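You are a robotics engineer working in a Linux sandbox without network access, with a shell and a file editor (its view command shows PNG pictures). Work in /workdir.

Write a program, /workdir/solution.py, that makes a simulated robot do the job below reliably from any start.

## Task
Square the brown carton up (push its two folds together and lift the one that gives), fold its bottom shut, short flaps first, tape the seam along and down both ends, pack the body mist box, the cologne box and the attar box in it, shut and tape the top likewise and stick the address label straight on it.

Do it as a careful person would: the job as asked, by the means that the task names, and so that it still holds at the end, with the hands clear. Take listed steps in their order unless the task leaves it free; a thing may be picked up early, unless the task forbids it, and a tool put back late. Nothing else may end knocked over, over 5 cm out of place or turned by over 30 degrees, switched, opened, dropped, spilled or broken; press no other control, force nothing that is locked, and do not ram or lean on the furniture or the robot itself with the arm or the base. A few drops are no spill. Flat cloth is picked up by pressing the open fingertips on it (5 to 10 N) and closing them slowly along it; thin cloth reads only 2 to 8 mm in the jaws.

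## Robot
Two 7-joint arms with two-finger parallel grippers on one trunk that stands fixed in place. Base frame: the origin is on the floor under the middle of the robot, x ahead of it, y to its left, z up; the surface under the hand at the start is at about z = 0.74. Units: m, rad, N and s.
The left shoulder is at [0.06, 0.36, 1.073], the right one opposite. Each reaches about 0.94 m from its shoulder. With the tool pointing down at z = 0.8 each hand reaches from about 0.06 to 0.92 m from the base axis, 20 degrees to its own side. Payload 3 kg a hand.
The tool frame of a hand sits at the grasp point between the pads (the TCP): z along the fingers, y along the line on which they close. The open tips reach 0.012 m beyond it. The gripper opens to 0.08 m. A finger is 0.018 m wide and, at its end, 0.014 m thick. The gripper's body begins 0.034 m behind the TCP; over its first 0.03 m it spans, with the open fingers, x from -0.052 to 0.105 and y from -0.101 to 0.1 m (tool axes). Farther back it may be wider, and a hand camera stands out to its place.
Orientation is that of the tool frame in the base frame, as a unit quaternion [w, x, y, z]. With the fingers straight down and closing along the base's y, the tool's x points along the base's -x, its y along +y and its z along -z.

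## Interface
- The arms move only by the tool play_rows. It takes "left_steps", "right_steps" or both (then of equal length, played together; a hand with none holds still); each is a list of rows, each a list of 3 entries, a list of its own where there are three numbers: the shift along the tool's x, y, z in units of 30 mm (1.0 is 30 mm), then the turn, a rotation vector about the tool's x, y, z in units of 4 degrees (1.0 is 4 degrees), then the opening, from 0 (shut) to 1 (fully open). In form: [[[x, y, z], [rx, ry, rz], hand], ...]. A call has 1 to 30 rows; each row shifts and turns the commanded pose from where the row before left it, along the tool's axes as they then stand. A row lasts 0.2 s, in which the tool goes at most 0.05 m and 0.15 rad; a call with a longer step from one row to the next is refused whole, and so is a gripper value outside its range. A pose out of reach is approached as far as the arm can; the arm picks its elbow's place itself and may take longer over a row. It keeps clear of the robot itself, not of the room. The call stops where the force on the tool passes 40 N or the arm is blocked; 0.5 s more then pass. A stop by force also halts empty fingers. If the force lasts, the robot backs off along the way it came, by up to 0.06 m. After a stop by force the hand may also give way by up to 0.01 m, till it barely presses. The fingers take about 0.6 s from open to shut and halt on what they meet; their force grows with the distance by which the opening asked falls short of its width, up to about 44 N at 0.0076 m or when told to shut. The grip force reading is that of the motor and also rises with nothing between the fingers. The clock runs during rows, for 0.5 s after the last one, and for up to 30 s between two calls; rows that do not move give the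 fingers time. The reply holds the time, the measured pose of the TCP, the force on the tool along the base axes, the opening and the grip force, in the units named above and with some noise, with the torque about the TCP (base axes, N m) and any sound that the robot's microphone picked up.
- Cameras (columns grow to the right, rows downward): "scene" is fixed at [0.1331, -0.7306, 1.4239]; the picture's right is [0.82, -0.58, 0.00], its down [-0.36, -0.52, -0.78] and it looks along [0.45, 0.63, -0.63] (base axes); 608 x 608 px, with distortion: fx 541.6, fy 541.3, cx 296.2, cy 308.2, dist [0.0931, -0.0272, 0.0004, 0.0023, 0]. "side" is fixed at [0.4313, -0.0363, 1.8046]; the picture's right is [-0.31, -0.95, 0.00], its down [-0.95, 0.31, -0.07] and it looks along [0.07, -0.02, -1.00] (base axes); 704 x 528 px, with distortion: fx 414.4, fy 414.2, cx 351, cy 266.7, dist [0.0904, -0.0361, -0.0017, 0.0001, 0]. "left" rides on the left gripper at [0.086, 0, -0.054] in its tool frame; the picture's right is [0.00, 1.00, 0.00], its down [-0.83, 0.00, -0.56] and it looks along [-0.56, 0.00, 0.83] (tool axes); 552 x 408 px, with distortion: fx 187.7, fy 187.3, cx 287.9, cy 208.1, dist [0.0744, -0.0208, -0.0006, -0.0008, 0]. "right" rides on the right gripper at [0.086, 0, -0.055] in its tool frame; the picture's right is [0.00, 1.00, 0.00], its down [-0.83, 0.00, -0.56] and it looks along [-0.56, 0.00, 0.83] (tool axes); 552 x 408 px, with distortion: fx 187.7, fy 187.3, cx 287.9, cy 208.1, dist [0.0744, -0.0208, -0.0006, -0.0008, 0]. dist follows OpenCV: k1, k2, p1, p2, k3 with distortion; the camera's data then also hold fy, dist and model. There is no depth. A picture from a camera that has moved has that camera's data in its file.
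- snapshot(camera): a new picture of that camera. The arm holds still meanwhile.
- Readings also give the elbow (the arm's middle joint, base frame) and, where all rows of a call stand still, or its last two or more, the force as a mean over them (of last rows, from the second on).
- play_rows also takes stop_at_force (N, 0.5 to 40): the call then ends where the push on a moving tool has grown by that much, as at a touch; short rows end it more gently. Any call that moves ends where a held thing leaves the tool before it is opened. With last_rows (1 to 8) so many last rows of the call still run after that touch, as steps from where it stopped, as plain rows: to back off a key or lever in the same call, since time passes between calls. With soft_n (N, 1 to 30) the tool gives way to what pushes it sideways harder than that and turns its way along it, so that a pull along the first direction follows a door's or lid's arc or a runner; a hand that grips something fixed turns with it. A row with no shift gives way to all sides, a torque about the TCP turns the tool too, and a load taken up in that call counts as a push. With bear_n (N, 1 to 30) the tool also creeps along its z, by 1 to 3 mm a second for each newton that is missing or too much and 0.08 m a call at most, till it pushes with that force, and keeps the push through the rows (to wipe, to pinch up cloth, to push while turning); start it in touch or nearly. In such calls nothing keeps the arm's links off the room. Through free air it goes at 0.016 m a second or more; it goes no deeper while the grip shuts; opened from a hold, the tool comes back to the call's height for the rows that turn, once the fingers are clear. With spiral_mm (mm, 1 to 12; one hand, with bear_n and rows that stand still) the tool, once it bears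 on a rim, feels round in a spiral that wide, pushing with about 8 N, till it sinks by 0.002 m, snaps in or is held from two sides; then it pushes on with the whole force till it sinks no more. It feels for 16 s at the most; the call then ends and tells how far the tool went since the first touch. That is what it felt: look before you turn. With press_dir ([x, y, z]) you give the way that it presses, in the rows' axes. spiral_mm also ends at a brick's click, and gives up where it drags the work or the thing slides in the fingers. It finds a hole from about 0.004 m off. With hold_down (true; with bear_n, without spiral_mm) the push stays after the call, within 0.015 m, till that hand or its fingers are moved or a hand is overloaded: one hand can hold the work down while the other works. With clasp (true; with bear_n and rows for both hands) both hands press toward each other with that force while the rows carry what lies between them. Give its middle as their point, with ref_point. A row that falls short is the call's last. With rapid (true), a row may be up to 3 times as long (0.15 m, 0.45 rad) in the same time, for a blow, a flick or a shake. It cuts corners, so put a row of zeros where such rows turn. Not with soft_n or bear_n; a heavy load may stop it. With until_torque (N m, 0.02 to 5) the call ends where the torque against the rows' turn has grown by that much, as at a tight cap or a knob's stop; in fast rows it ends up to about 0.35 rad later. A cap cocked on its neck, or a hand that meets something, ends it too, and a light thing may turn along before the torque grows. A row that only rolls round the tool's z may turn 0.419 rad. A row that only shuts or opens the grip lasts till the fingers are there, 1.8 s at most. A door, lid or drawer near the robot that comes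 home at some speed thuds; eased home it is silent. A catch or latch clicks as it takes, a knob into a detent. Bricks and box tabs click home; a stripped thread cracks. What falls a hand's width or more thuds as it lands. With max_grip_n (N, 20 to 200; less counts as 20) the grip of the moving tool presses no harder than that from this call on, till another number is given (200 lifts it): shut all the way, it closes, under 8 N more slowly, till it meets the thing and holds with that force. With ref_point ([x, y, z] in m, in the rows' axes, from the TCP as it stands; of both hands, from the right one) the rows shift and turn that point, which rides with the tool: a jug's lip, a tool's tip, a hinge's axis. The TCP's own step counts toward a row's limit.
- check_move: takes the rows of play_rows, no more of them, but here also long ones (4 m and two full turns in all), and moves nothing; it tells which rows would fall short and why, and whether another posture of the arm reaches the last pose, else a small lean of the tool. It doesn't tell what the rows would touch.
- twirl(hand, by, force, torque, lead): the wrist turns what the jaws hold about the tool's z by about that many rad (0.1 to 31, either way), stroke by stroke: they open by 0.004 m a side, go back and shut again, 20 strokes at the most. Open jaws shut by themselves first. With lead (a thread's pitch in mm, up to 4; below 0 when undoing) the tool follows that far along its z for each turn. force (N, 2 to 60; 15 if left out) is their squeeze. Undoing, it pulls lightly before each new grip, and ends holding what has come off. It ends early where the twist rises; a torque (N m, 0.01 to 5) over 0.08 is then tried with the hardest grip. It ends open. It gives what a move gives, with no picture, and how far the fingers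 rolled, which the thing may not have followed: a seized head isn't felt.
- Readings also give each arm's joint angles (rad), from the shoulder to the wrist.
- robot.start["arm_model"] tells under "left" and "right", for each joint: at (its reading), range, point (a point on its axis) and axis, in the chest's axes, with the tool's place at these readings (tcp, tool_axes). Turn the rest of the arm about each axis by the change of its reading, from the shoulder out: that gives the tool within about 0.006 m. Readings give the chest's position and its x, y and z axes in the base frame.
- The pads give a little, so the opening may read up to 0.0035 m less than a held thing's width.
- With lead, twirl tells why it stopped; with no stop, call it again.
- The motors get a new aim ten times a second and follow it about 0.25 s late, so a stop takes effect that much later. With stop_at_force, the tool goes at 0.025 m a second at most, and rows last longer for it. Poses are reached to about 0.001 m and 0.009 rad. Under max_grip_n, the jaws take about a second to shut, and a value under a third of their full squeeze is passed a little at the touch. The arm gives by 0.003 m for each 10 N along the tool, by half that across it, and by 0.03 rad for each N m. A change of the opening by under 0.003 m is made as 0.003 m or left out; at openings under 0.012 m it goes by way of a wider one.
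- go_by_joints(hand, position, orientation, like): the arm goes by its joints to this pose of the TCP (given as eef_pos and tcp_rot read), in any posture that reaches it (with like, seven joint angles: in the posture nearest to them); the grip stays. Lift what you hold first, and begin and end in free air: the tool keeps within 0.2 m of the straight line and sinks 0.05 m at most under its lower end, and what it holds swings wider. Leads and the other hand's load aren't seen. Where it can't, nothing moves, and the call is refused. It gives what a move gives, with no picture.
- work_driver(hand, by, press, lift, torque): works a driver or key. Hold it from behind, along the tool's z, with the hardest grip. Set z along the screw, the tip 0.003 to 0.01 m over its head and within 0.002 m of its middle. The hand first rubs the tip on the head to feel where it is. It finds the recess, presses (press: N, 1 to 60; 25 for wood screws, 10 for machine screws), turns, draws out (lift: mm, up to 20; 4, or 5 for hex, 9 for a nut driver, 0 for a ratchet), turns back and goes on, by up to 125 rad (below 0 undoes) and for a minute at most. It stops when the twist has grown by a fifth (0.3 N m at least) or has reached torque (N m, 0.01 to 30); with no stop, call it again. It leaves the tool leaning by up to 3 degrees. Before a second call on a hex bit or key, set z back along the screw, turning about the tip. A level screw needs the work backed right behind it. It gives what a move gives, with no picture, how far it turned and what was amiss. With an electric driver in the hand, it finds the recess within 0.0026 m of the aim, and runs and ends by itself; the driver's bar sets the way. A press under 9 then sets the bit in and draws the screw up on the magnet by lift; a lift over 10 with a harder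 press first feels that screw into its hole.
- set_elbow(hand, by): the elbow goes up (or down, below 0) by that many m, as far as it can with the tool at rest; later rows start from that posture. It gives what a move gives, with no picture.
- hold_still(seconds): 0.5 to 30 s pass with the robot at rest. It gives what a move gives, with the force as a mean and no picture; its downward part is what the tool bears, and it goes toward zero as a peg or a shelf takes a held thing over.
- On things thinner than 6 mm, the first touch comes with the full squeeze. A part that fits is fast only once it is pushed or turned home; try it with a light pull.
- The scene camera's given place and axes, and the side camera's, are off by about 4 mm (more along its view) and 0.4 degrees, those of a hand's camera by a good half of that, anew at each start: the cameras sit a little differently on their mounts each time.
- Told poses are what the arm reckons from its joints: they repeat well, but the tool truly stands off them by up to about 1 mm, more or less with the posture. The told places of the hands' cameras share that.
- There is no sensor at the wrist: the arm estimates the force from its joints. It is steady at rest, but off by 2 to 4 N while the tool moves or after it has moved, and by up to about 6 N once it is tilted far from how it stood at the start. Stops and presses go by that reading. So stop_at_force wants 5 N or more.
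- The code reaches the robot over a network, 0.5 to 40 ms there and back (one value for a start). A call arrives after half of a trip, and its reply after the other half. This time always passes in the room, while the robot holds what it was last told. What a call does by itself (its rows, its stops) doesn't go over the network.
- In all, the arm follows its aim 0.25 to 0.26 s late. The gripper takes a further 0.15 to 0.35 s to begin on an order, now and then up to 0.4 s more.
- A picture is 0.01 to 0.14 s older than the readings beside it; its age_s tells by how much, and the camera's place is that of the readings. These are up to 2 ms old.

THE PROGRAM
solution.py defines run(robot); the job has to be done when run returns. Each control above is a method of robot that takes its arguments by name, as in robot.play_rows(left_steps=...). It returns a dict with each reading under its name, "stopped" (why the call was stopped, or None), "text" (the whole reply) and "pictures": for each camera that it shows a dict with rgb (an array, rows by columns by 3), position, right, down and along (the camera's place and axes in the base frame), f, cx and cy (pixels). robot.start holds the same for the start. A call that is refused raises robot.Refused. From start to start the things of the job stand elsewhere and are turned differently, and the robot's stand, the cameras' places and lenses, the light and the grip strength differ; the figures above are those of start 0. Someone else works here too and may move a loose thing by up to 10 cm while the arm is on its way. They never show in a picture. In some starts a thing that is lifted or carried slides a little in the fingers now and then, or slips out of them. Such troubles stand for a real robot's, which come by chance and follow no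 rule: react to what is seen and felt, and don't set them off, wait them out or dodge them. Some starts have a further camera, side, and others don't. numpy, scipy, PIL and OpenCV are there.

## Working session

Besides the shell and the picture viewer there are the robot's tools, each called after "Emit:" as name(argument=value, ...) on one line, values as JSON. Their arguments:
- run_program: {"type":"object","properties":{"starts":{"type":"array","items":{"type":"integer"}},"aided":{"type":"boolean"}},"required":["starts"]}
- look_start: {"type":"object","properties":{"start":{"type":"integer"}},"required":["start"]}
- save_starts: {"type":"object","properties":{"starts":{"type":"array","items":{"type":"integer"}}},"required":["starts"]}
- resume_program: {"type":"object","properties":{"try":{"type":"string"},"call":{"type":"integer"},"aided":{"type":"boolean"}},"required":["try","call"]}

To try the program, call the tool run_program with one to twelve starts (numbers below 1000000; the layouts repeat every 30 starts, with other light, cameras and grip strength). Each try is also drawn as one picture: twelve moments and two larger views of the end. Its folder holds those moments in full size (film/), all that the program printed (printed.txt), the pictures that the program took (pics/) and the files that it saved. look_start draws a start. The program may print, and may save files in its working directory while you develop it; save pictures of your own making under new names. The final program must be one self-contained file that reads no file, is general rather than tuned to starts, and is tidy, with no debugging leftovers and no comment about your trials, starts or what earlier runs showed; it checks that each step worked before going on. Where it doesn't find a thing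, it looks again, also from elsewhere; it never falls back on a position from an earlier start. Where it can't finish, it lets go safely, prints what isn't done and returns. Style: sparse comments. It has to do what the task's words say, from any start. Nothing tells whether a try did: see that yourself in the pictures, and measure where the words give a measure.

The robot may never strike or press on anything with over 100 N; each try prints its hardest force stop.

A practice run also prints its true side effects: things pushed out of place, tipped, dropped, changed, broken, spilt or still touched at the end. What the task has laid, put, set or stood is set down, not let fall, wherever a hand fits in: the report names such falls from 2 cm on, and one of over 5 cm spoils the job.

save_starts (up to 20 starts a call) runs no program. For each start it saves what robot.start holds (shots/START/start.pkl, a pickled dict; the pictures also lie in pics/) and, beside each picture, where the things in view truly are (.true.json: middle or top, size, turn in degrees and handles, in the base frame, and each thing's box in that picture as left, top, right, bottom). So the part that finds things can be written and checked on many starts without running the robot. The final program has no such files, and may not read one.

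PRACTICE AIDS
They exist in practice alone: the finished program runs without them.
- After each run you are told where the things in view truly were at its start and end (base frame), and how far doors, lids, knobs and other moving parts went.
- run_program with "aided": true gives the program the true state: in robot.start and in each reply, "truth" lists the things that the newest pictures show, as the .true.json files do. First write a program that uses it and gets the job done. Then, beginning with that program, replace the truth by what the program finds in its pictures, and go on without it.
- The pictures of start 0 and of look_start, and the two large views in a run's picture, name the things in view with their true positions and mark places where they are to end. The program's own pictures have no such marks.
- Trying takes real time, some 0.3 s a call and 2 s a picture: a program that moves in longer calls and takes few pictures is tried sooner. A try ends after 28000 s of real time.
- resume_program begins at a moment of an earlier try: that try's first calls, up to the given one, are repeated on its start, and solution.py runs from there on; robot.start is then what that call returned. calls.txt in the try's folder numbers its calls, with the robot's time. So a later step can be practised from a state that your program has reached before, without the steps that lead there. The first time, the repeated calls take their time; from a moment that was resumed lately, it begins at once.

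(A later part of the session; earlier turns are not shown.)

```bash
cd /workdir && sed -n 521,700p src/j_job.py; cat src/h_scene.py
```

```text
        arms.move(edge(-Y, 88, 40), speed=0.08)
        scene.flaps[2:] = 50

    def hold(self, start, force):
        """The left hand, which already bears on the flaps, goes down until it holds the carton with that force."""
        for depth in np.arange(0.002, 0.016, 0.0015):
            self.arms.move(above(start, -depth), speed=0.02, rest=2)
            if self.arms.force(L)[2] > force - 3:
                return
        raise Failed("the hand did not come down on the flaps")

    def tape(self):
        arms, carton = self.arms, self.scene.carton
        self.take(R, GUN, lambda: GUN_GRIP, 0.06, (0.017, 0.027), 200)
        roller = Roller(arms, carton)
        arms.reach(right=roller.hand(UP_FIRST_END[0], clear=0.025), level=carton[2, 3] + 0.24)
        self.check_load(R)
        try:
            self.roll_tape(roller)
        finally:
            self.homes[GUN] = self.homes[GUN] @ shift(-np.clip(roller.offsets[0], -0.02, 0.02))
            roller.leave()
        arms.move(above(arms.aim[L], 0.1), above(arms.aim[R], 0.1), speed=0.12)
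        arms.move(right=carton @ rolling(0, 0.1, -90, -105), speed=0.15)
        self.put(R, self.homes[GUN])

    def roll_tape(self, roller):
        """The left hand holds the carton all along, and steps off the seam when the roller has the flaps."""
        arms, carton = self.arms, self.scene.carton
        arms.heard = ""
        roller.hop([(*UP_FIRST_END[0], 0.012)])
        roller.touch(UP_FIRST_END[0])
        roller.roll(UP_FIRST_END)
        roller.hop(ROUND_FIRST_EDGE)
        roller.roll(ONTO_SEAM)
        arms.move(above(arms.aim[L], 0.04), speed=0.05)
        arms.travel(carton @ shift(0, -0.01, 0.04) @ BESIDE_SEAM, grip=0.08)
        arms.move([above(carton @ BESIDE_SEAM, 0.015), carton @ BESIDE_SEAM], speed=0.05)
        self.hold(carton @ BESIDE_SEAM, 16)
        roller.roll(ALONG_SEAM)
        roller.hop(ROUND_SECOND_EDGE)
        roller.touch(DOWN_SECOND_END[0])
        roller.roll(DOWN_SECOND_END)
        roller.cut()

    # ------------------------------------------------------------ packing

    def swivel(self, goal):
        """Moves the upended carton, which has no flaps to be taken by, between the fingertips of both hands."""
        arms, scene, start = self.arms, self.scene, self.scene.carton
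        arms.reach(*start @ hugging(0.025), grip=0.08)
        arms.press(hands(start @ hugging(0.006)), {L: start[:3, 1], R: -start[:3, 1]}, 9, 0.0003, first=0.006)
        hold = inv(start) @ vec(arms.aim[L], arms.aim[R])
        way = [above(t, 0.008) for t in scene.way(start, goal, carton_shape(UPENDED))]
        arms.both([t @ hold for t in (*way, goal)] + [goal @ hugging(0.025)], speed=0.04, spin=0.4)
        scene.carton = goal
        scene.measure_carton()

    def turn_over(self):
        arms, scene = self.arms, self.scene
        if self.upright:
            return
        scene.measure_carton()
        if scene.rate(scene.carton, LIFTING)[0] < -0.5:
            self.swivel(self.stands["erect"])
        start = scene.carton @ DIAGONAL
        end = self.stands["turned"] @ TURNED_DIAGONAL
        arms.reach(*above(self.middle, 0.11) @ clasping(0.1, 76), grip=0.036)
        arms.reach(*start @ clasping(0.025, 76))
        depth = arms.press(hands(start @ clasping(0.006, 76)), {L: start[:3, 0], R: -start[:3, 0]}, 10, 0.0004, first=0.006)
        width = 0.006 - (depth[L] + depth[R]) / 2
        frames = [blend(above(start, 0.11), self.middle, f) for f in np.linspace(0, 1, 5)]
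        frames += [self.middle @ turn(X, -spin) for spin in range(20, 181, 20)]
        frames += [blend(frames[-1], above(end, 0.11), f) for f in (0.25, 0.5, 0.75, 1)]
        self.aloft = True
        arms.both([above(start, 0.043) @ clasping(width, 76), *(frame @ clasping(width, 90) for frame in frames),
                   above(end, 0.025) @ clasping(width, 104)], speed=0.08, spin=0.55)
        arms.both(end @ clasping(width, 104), speed=0.025, rest=2)
        arms.both(above(end, 0.002) @ clasping(0.025, 104), speed=0.04)
        scene.carton, scene.flaps[:], self.upright, self.aloft = self.stands["turned"], 0, True, False
        del self.rooms["bottom"]
        self.withdraw(turn(X, 180) @ clasping(0.1, 104))

    def splay(self):
        """Bends the top flaps out of the hand's way."""
        arms, scene = self.arms, self.scene
        self.settle("pack")
        for axis, most in (Y, -80), (X, -98):
            arms.reach(*scene.carton @ splaying(axis, 16), grip=0.04, level=TABLE + 0.25)
            arms.both([scene.carton @ splaying(axis, angle) for angle in np.linspace(0, most, 9)], speed=0.04, rest=5)
            arms.both([scene.carton @ splaying(axis, angle) for angle in np.linspace(most, 0.35 * most, 4)], speed=0.06)
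        scene.flaps[:] = SPLAYED
        scene.measure_carton()
        need((scene.flaps - SPLAYED).max() < 24, "the top flaps did not stay open")
        self.rooms = {"pack": moved(scene.carton, SPLAYED_SHAPE)}
        arms.rest(*HANDS)

    def pack(self, name):
        arms, scene = self.arms, self.scene
        if name not in self.lost or not scene.is_packed(name):
            self.find_lost()
            if self.best_grip(name, PACKING_GRIPS)[0] < 0:
                self.make_room()
            goal = scene.carton @ BOX_PLACES[-len(self.loose)]
            self.take_box(name, PACKING_GRIPS)
            self.carry(L, above(goal, 0.18))
            arms.move(above(goal, 0.05), speed=0.1)
            arms.feel(10, left=goal)
            self.check_load(L)
            arms.grip([L], arms.width(L) + 0.01)
            self.lost.append(self.loads.pop(L)[0])
            need(scene.is_packed(name), f"the {name} is not in the carton")
        self.lost.remove(name)
        self.loose.remove(name)
        del scene.places[name]

    # ------------------------------------------------------------ the label

    def take_label(self):
        """Pinches the label's corner from the side, or aslant where the arm is too short for that. Returns how it is held."""
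        arms = self.arms
        place = self.hover("label", lambda at: {R: at @ pose((0.02, -0.03, FEEDER + 0.13), axes(-Z, -Y))})
        slants = {yaw: place @ turn(Z, yaw, LABEL_GRIP[:3, 3]) for yaw in range(0, -41, -8)}
        yaw = max(slants, key=lambda yaw: min(0.05, *arms.chains[R].postures(slants[yaw] @ shift(0.05) @ LABEL_GRIP)[1]))
        place = slants[yaw]
        arms.reach(right=place @ shift(0.05) @ LABEL_GRIP, grip=0.04, level=TABLE + 0.22)
        arms.move(right=place @ LABEL_GRIP, speed=0.04, rest=1)
        arms.move(right=above(place @ LABEL_GRIP, 0.006), speed=0.006, grip=0, max_grip_n=20, rest=3)
        arms.move(right=[place @ shift(x, -0.002, z) @ LABEL_GRIP for x, z in ((0, 0.012), (0.003, 0.03), (0.008, 0.1))], speed=0.03)
        return turn(Y, -yaw) @ LABEL_HELD

    def stick_label(self):
        arms, scene = self.arms, self.scene
        scene.measure_carton()
        arms.rest(*HANDS)
        if scene.see_label(scene.carton @ LABEL_PLACE) is None:
            arms.rest(L)
            self.lay_label(self.take_label())
        lie = scene.see_label(scene.carton @ LABEL_PLACE)
        need(lie is not None and abs(yaw_of(lie)) < 8, "the label does not lie straight on the carton")

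    def lay_label(self, held):
        """The right hand lays the label's free edge on, the left presses that down and then the rest."""
        arms, scene, carton = self.arms, self.scene, self.scene.carton
        arms.reach(right=carton @ labelling(0.03) @ LABEL_HELD @ inv(held), level=TABLE + 0.22)
        slide = scene.see_label(arms.measured(R) @ held)
        need(slide is not None, "the label is not in the fingers")
        mend = LABEL_HELD @ inv(held if alike(slide, pose(), 0.006, 4) else held @ slide)
        arms.travel(carton @ shift(y=-0.02, z=0.09) @ ON_LABEL, carton @ labelling(0.03) @ mend)
        arms.move(right=carton @ labelling(0.0005) @ mend, speed=0.03, rest=2)
        arms.move(above(carton @ ON_LABEL, 0.01), grip=0.03, speed=0.08)
        arms.press({L: above(carton @ ON_LABEL, 0.004)}, {L: -Z}, 5, 0.0004, first=0.003)
        arms.move(right=carton @ labelling(0.004) @ mend, grip=0.008, rest=5)
        arms.move(right=[carton @ labelling(0.002, back) @ mend for back in (0.012, 0.04)], speed=0.025)
        arms.move(above(arms.aim[L], 0.02), carton @ labelling(0.05, 0.06), speed=0.06, grip=0.04)
        for across in 0.022, 0.044, -0.004:
            over = carton @ shift(y=across, z=0.004) @ ON_LABEL
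            arms.move(above(over, 0.01), speed=0.06)
            arms.press({L: over}, {L: -Z}, 8, 0.0004, first=0.003)
            arms.move(above(over, 0.01), speed=0.06)
        arms.rest(*HANDS)


def run(robot):
    job = Job(robot)
    steps = job.steps()
    for k, (_, step) in enumerate(steps):
        try:
            job.attempt(step)
        except (Failed, robot.Refused) as trouble:
            print(f"Stopped: {trouble}. Not done: " + "; ".join(name for name, _ in steps[k:]) + ".")
            return
    job.arms.rest(*HANDS)


# ---------------------------------------------------------------- the scene

class Scene:
    """Where the things are, as the hand cameras last saw them."""

    def __init__(self, arms):
        self.arms = arms
        self.places, self.mounts = {}, {}
        self.near, self.left, self.top = XS[0], YS[-1], None
        self.carton, self.skew, self.flaps = None, 0.0, np.zeros(4)

    def shoot(self, *hands):
        pictures = []
        for hand in hands:
            data = self.arms.robot.snapshot(camera=hand)["pictures"][hand]
            picture = Picture(data, self.arms.measured(hand), self.arms.width(hand))
            if len(self.mounts.setdefault(hand, [])) < 3 and self.arms.width(hand) > 0.0795:
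                self.mounts[hand] += mount_errors(picture)
            pictures.append(picture.correct(np.median(self.mounts[hand] or [0 * X], 0)))
        return pictures

    def look_from(self, level=HIGH, **views):
        views = {hand: self.arms.chains[hand].within_reach([t])[0] for hand, t in views.items()}
        close = all(np.less(gap(t, self.arms.aim[hand]), (0.03, 0.5)).all() for hand, t in views.items())
        self.arms.reach(**views, level=0 if close else level, grip=0.08)
        return self.shoot(*views)

    def see_table(self, pictures):
        bare = ndimage.binary_opening(plan_view(pictures, "table", 0) > 0.4, iterations=2)
        parts, count = ndimage.label(bare)
        if not count:
            raise Failed("the table was not found")
        bare = parts == np.bincount(parts[bare]).argmax()
        self.near = np.percentile(XS[bare.argmax(0)[bare.any(0)]], 30)
        self.left = np.percentile(YS[::-1][bare[:, ::-1].argmax(1)[bare.any(1)]], 60)
        self.top = cv2.fillConvexPoly(np.uint8(bare), cv2.convexHull(cv2.findNonZero(np.uint8(bare))), 1) > 0

    def see(self, name, pictures, within=9.0):
        """Searches for a thing within that distance of where it was, and measures it. True if it is there."""
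        allowed = (XS[:, None] > self.near) & (YS < self.left) & (self.top | (name in ("label", "leaflet")))
        if name in self.places:
            allowed &= near_to(self.places[name], within)
        if name in BOXES and GUN in self.places:
            allowed &= ~near_to(self.places[GUN] @ shift(-0.04), 0.2)
        if name in BOXES and self.carton is not None:
            faces = standing(self.carton[2, 3])(*self.carton[:2, 3], yaw_of(self.carton), self.skew, *self.flaps)
            pictures = [picture.blank(rims(faces)) for picture in pictures]
        fallen = name == GUN and name in self.places and len(pictures) > 1
        place, quality = fallen_gun(pictures, allowed & (YS < 0.3)) if fallen else lying_thing(name, pictures, allowed)
        if quality < 0.35:
            return False
        self.places[name] = place
        if name == "label":
            self.places["feeder"] = place
        return True

    def still_there(self, name, hand):
        place = self.places[name]
        colour, faces = LOOKS[name][2], faces_of(name, place[2, 3])

        def slid(x, y, yaw):
            return apply(shift(x, y) @ turn(Z, yaw, place[:3, 3]) @ place, faces)

        (x, y, yaw), quality = fit([(p, colour, slid) for p in self.shoot(hand)], (0, 0, 0), (0.01, 0.01, 10))
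        return quality > 0.3 and math.hypot(x, y) < 0.008 and abs(yaw) < 6

    def between_hands(self, flat):
        """Whether each hand, low over its fold, sees card where the flat carton's end should be."""
        ends = [apply(flat, grid(end * vec(0.1, 0.125, 0.15), np.linspace(-0.108, 0.108, 5), [0.01])) for end in (-1, 1)]
        sights = [picture.shows("card", points) for picture, points in zip(self.shoot(*HANDS), ends)]
        return all(has.sum() > 0.85 * clear.sum() for has, clear in sights)

    def survey(self, names, hands=HANDS):
        """Looks over the table from one place after another until all these things are found."""
        pictures, missing = [], list(names)
        for k, (x, *sides) in enumerate(((0.42, 0.2, -0.36), (0.56, 0.36, -0.56), (0.62, 0.1, -0.25), (0.4, 0, -0.65))):
            ahead = max(0.1, self.near + 0.3 - x)
            pictures += self.look_from(**{h: viewing((x, y, 1.2), (x + ahead, 0.85 * y, TABLE), X)
                                          for h, y in zip(HANDS, sides) if h in hands})
            if not self.places:
                self.see_table(pictures)
            if k > (2 if GUN in missing and GUN in self.places else 0):
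                missing = [name for name in missing if not self.see(name, pictures)]
                if not set(missing) - {"leaflet"}:
                    return
        raise Failed("not found: " + ", ".join(missing))

    def see_carton(self, pictures):
        rim = self.carton[2, 3]
        sightings = [(p, "card", standing(rim)) for p in pictures]
        yaw = yaw_of(self.carton)
        found = spot(pictures, plain_patches("card", OUTER, 0, rim - TABLE), yaw + np.arange(-40, 41, 8), near_to(self.carton, 0.15))
        guesses = [(*guess, self.skew, *self.flaps) for guess in ((*self.carton[:2, 3], yaw), found[0])]
        (x, y, yaw, skew, *flaps), quality = best_fit(sightings, guesses, (0.008, 0.008, 4, 4, 12, 12, 12, 12))
        if quality > 0.5:
            self.carton, self.skew, self.flaps = flat_pose(x, y, rim, yaw), skew, vec(*flaps)
        return quality > 0.5

    def measure_carton(self, hands=HANDS):
        """Looks at the standing carton from its sides, and notes what else has moved."""
        pictures = []
        for ahead, aside, height in (0.08, 0.27, 0.4), (0.2, 0.2, 0.4), (0.1, 0.3, 0.5):
            middle = vec(*self.carton[:2, 3], TABLE + 0.06)
            x, aside = np.clip(middle[0] + ahead, 0.45, 0.68), aside + 0.05 * (len(hands) == 1)
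            eyes = {h: vec(x, middle[1] + SIDE[h] * aside, TABLE + height) for h in hands}
            pictures += self.look_from(**{h: viewing(eye, middle + Z * 0.08, middle - eye + Z * height) for h, eye in eyes.items()})
            if len(pictures) > 1 and self.see_carton(pictures):
                return pictures
        raise Failed("the carton does not stand as it should")

    def is_taped(self):
        """Looks from both ends whether the seam and the end walls' middles are more orange than the card beside them."""
        pictures = []
        for hand, out in zip(HANDS, (-X, X)):
            frames = vec(*(self.carton @ turn(Z, yaw, out * 0.1) @ tips_at(out * 0.13 + Z * height, out, tilt)
                           for height, tilt, yaw in grid((0.035, 0.07), (10, -10), (0, 30, -30))))
            scores = self.rate(frames, [{hand: (pose(), hand_shape(0.08))}], blocks=self.blocks())
            self.arms.rest(*HANDS)
            pictures += self.look_from(**{hand: frames[np.minimum(scores, 0.7).argmax()]})
        line = [(along, 0, SHUT) for along in np.linspace(-0.09, 0.09, 10)]
        line += [(end * OUTER[0], 0, z) for end in (-1, 1) for z in (-0.008, -0.026)]
        points = apply(self.carton, vec(*line)[:, None] + np.outer((-0.04, -0.008, 0, 0.008, 0.04), Y))
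        warmth = vec(*(p.warmth(points) for p in pictures))
        contrast = np.median(warmth[..., 1:4], -1) - warmth[..., ::4].mean(-1)
        # The tape may glare in one of the two views.
        return min(*contrast[:, :10].max(0), *contrast[0, 10:12], *contrast[1, 12:]) > 0.1

    def is_packed(self, name):
        inside = apply(self.carton, grid(np.linspace(-0.09, 0.09, 19), np.linspace(-0.06, 0.06, 13), [TABLE - UPRIGHT + 0.04]))
        for aside in 0, -0.06:
            pictures = self.look_from(left=self.carton @ viewing((aside, aside - 0.04, 0.27), (0, 0, 0), Y))
            if share(pictures, BOXES[name], inside).mean() > 0.05:
                return True
        return False

    def see_label(self, frame):
        """Looks down on the carton. How the label lies in the frame where it is expected, or None if it is not there."""
        picture, = self.look_from(TABLE + 0.3, left=self.carton @ viewing((0, -0.08, 0.26), (0, 0.03, 0), Y))
        if share([picture], "white", apply(frame, grid(*np.outer(LABEL, np.linspace(-0.8, 0.8, 7))))).mean() < 0.4:
            return None
        outline = rectangle(LABEL, 0)[None]
        (x, y, yaw), quality = fit([(picture, "white", lambda x, y, yaw: apply(frame @ flat_pose(x, y, 0, yaw), outline))],
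                                   (0, 0, 0), (0.01, 0.01, 10))
        return flat_pose(x, y, 0, yaw) if quality > 0.45 else pose()

    def blocks(self, *without):
        return [(place @ middle, half) for name, place in self.places.items() if name not in without
                for middle, half in BULK.get(name, [])] + ARM_BASES

    def on_table(self, points):
        inner = ndimage.binary_erosion(self.top & (XS[:, None] > self.near) & (YS < self.left), iterations=13)
        return ndimage.map_coordinates(inner, np.transpose((points - vec(XS[0], YS[0])) / CELL), order=0)

    def around(self, *names):
        return self.blocks(*names) + ([] if self.carton is None else carton_blocks(self.carton, self.flaps))

    def rate(self, frames, keys, body=None, blocks=None):
        """How well the keys, given in each of the frames, are reached clear of the things and the other arm. 1 is ample."""
        frames = np.reshape(frames, (-1, 4, 4))
        blocks = self.blocks("flat carton", *BOXES) if blocks is None else blocks
        shape = np.vstack([room_for(pose(), keys)] + ([] if body is None else [body]))
        scores = np.minimum(1, [clearance(moved(frame, shape), blocks) / 0.015 for frame in frames])
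        for key in keys:
            hopeful, links = scores > -1, []
            if not hopeful.any():
                break
            for hand, (t, _) in key.items():
                joints, margins = self.arms.chains[hand].postures(frames[hopeful] @ t)
                scores[hopeful] = np.minimum(scores[hopeful], margins / 0.25)
                links.append(self.arms.chains[hand].links(joints))
            if len(links) == 2:
                apart = np.linalg.norm(links[0][:, :, None] - links[1][:, None], axis=3)
                apart[:, :4, :4] = 1
                scores[hopeful] = np.minimum(scores[hopeful], (apart.min((1, 2)) - GIRTH) / 0.025)
        return np.maximum(scores, -1)

    def way(self, start, goal, body):
        """A way along the table, bowed toward the robot as far as it takes to pass the things."""
        blocks = self.blocks("flat carton", *BOXES)
        ways = [[shift(-bow * sin(180 * f)) @ blend(start, goal, f) for f in np.linspace(0, 1, 13)] for bow in (0, 0.025, 0.05, 0.08)]
        return max(ways, key=lambda way: min(0.012, clearance(moved(way[1:-1], body), blocks)))

    def best_stand(self, rim, yaws, merit):
        """Where the carton stands best: first coarsely, then finely.

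        On a table that begins far off it keeps to the right, to leave the boxes room, and its shut bottom may jut out.
        """
        far = np.clip(self.near - 0.46, 0, 0.05)
        edge = self.near - far * (rim == UPRIGHT)
        options = coarse = grid((0.008, 0.025, 0.045, 0.07, 0.1, 0.13), np.arange(-0.29, min(0.26, self.left - 0.13), 0.03), yaws)
        for _ in range(2):
            frames = vec(*(flat_pose(edge + 0.1 * abs(cos(yaw)) + 0.07 * abs(sin(yaw)) + x, y, rim, yaw) for x, y, yaw in options))
            best = np.argsort(60 * far * np.maximum(-0.08, options[:, 1]) - merit(frames))[:5]
            options = np.vstack(options[best, None] + grid((-0.01, 0, 0.01), (-0.011, 0, 0.011), (-3, 0, 3)))
            options = np.clip(options, coarse.min(0), coarse.max(0))
        return frames[best[0]]

    def parking(self, name, grip, room, later):
        """A spot of bare table outside the room, where the box can be put with that grip and later be taken from."""
        blocks = self.around(name)
        room = room[room[:, 2] - room[:, 3] < TABLE + 0.06]
        spots = grid(np.arange(0.25, 0.93, 0.03), np.arange(0.01, self.left, 0.03))
        frames = vec(*(flat_pose(x, y, TABLE, yaw) for x, y in spots[self.on_table(spots)] for yaw in range(0, 360, 45)))
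        frames = frames[self.arms.chains[L].postures(above(frames @ grip, 0.2))[1] > 0.1]
        scores = vec(*(min(clearance(room, [(t @ shift(z=BOX[2]), BOX)]), clearance(moved(t, BOX_SHAPE), blocks)) for t in frames))
        best = np.argsort(-scores)[:max(100, np.sum(scores > 0.025))]
        frames, scores = frames[best], (scores[best] - 0.01) / 0.025
        again = np.max([self.rate(frames @ g, AT_BOX, blocks=self.blocks(name, "flat carton") + later) for g in PACKING_GRIPS], 0)
        scores = np.min([scores, again, self.rate(frames @ grip, AT_BOX, blocks=blocks)], 0)
        return frames[np.argmax(np.interp(scores, (-1, 0.5, 0.9), (-6, 0, 0.2)) + frames[:, 1, 3] + 0.3 * frames[:, 0, 3])]


def faces_of(name, z):
    """A thing's outline. A box on its narrow side or on end is placed so high that its top is where it would be."""
    if name not in BOXES:
        return LOOKS[name][3]
    upward = np.abs(2 * (BOX - BOX[2]) + TABLE - z).argmin()
    return cuboid(vec(*np.delete(BOX, upward), 0), TABLE - z, 2 * BOX[2])


def lying_thing(name, pictures, allowed):
    """Where a thing lies and how well that fits."""
    patches, yaws, colour, _ = LOOKS[name]
    guess, score = spot(pictures, patches, yaws, allowed)
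    if score < (0.25 if name in BOXES else 0.6):
        return None, 0

    def measure(z):
        guesses = [guess + Z * by for by in ((0, -45, 45, 90) if name in BOXES else (0,))]
        (x, y, yaw), quality = best_fit([(p, colour, lying(faces_of(name, z), z)) for p in pictures], guesses, (0.01, 0.01, 10))
        return flat_pose(x, y, z, yaw), quality

    found = measure(TABLE)
    if name in BOXES and found[1] < 0.7:
        tipped = max(map(measure, TABLE + 2 * (BOX[:2] - BOX[2])), key=lambda find: find[1])
        if tipped[1] > max(0.6, found[1] + 0.2):
            return tipped
    return found


def fallen_gun(pictures, allowed):
    """The gun's pose on any side, flat or propped up. Its handle is measured; the rest is where it hides the table."""
    finds = []
    body = np.vstack([disc(HUB - Z * z, 0.053) for z in (0, 0.046)] + [disc(ROLLER + Z * z, 0.01) for z in (-0.022, 0.022)])

    def middle(x, y, yaw, z, pitch):
        return flat_pose(x, y, TABLE + z, yaw) @ turn(Y, pitch)

    def handle(half, *values):
        return apply(middle(*values), cuboid(vec(half, 0.011, 0), -0.012, 0.012))

    for height, pitch in (0.025, 0), (0.045, -22), (0.05, 0), (0.075, 20), (0.12, 28), (0.165, 50):
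        patches = [("red", weight / 3, height - x * sin(pitch), (patch(-0.021, 0.021, -0.01, 0.01) + (x, y)) * (cos(pitch), 1))
                   for x in (-0.043, 0, 0.043) for y, weight in ((0, 1), (0.028, -0.5), (-0.028, -0.5))]
        guess, score = spot(pictures, patches, range(-180, 180, 6), ndimage.binary_dilation(allowed, iterations=20))
        (half, *values), quality = fit([(p, "red", handle) for p in pictures], (0.06, *guess, height, pitch),
                                       (0.01, 0.01, 0.01, 10, 0.01, 5))
        for yaw, roll in grid((0, 180), range(0, 360, 90)):
            place = middle(*values) @ turn(Z, yaw) @ turn(X, roll) @ pose(X * (0.0646 - half) - HANDLE)
            card, table = (share(pictures, colour, apply(place, body)).mean() for colour in ("card", "table"))
            likely = score > 0.45 and allowed[near_to(place @ pose(HUB), 0.02)].any()
            finds.append((place, likely * ((score + quality + card) / 2 - table)))
    return max(finds, key=lambda find: find[1])


def near_to(place, radius):
    return np.hypot(XS[:, None] - place[0, 3], YS - place[1, 3]) < radius


def detours(start, frames):
    return vec(*(d + 0.1 * a for d, a in (gap(start, frame) for frame in frames)))


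def carton_blocks(carton, flaps):
    spread = FLAP * np.sin(np.radians(np.maximum(0, np.negative(flaps)))).reshape(2, 2).max(1)
    return [(carton @ shift(z=-0.1), OUTER + Z * 0.1), (carton @ shift(z=FLAP / 2), OUTER + (*spread, FLAP / 2))]
```

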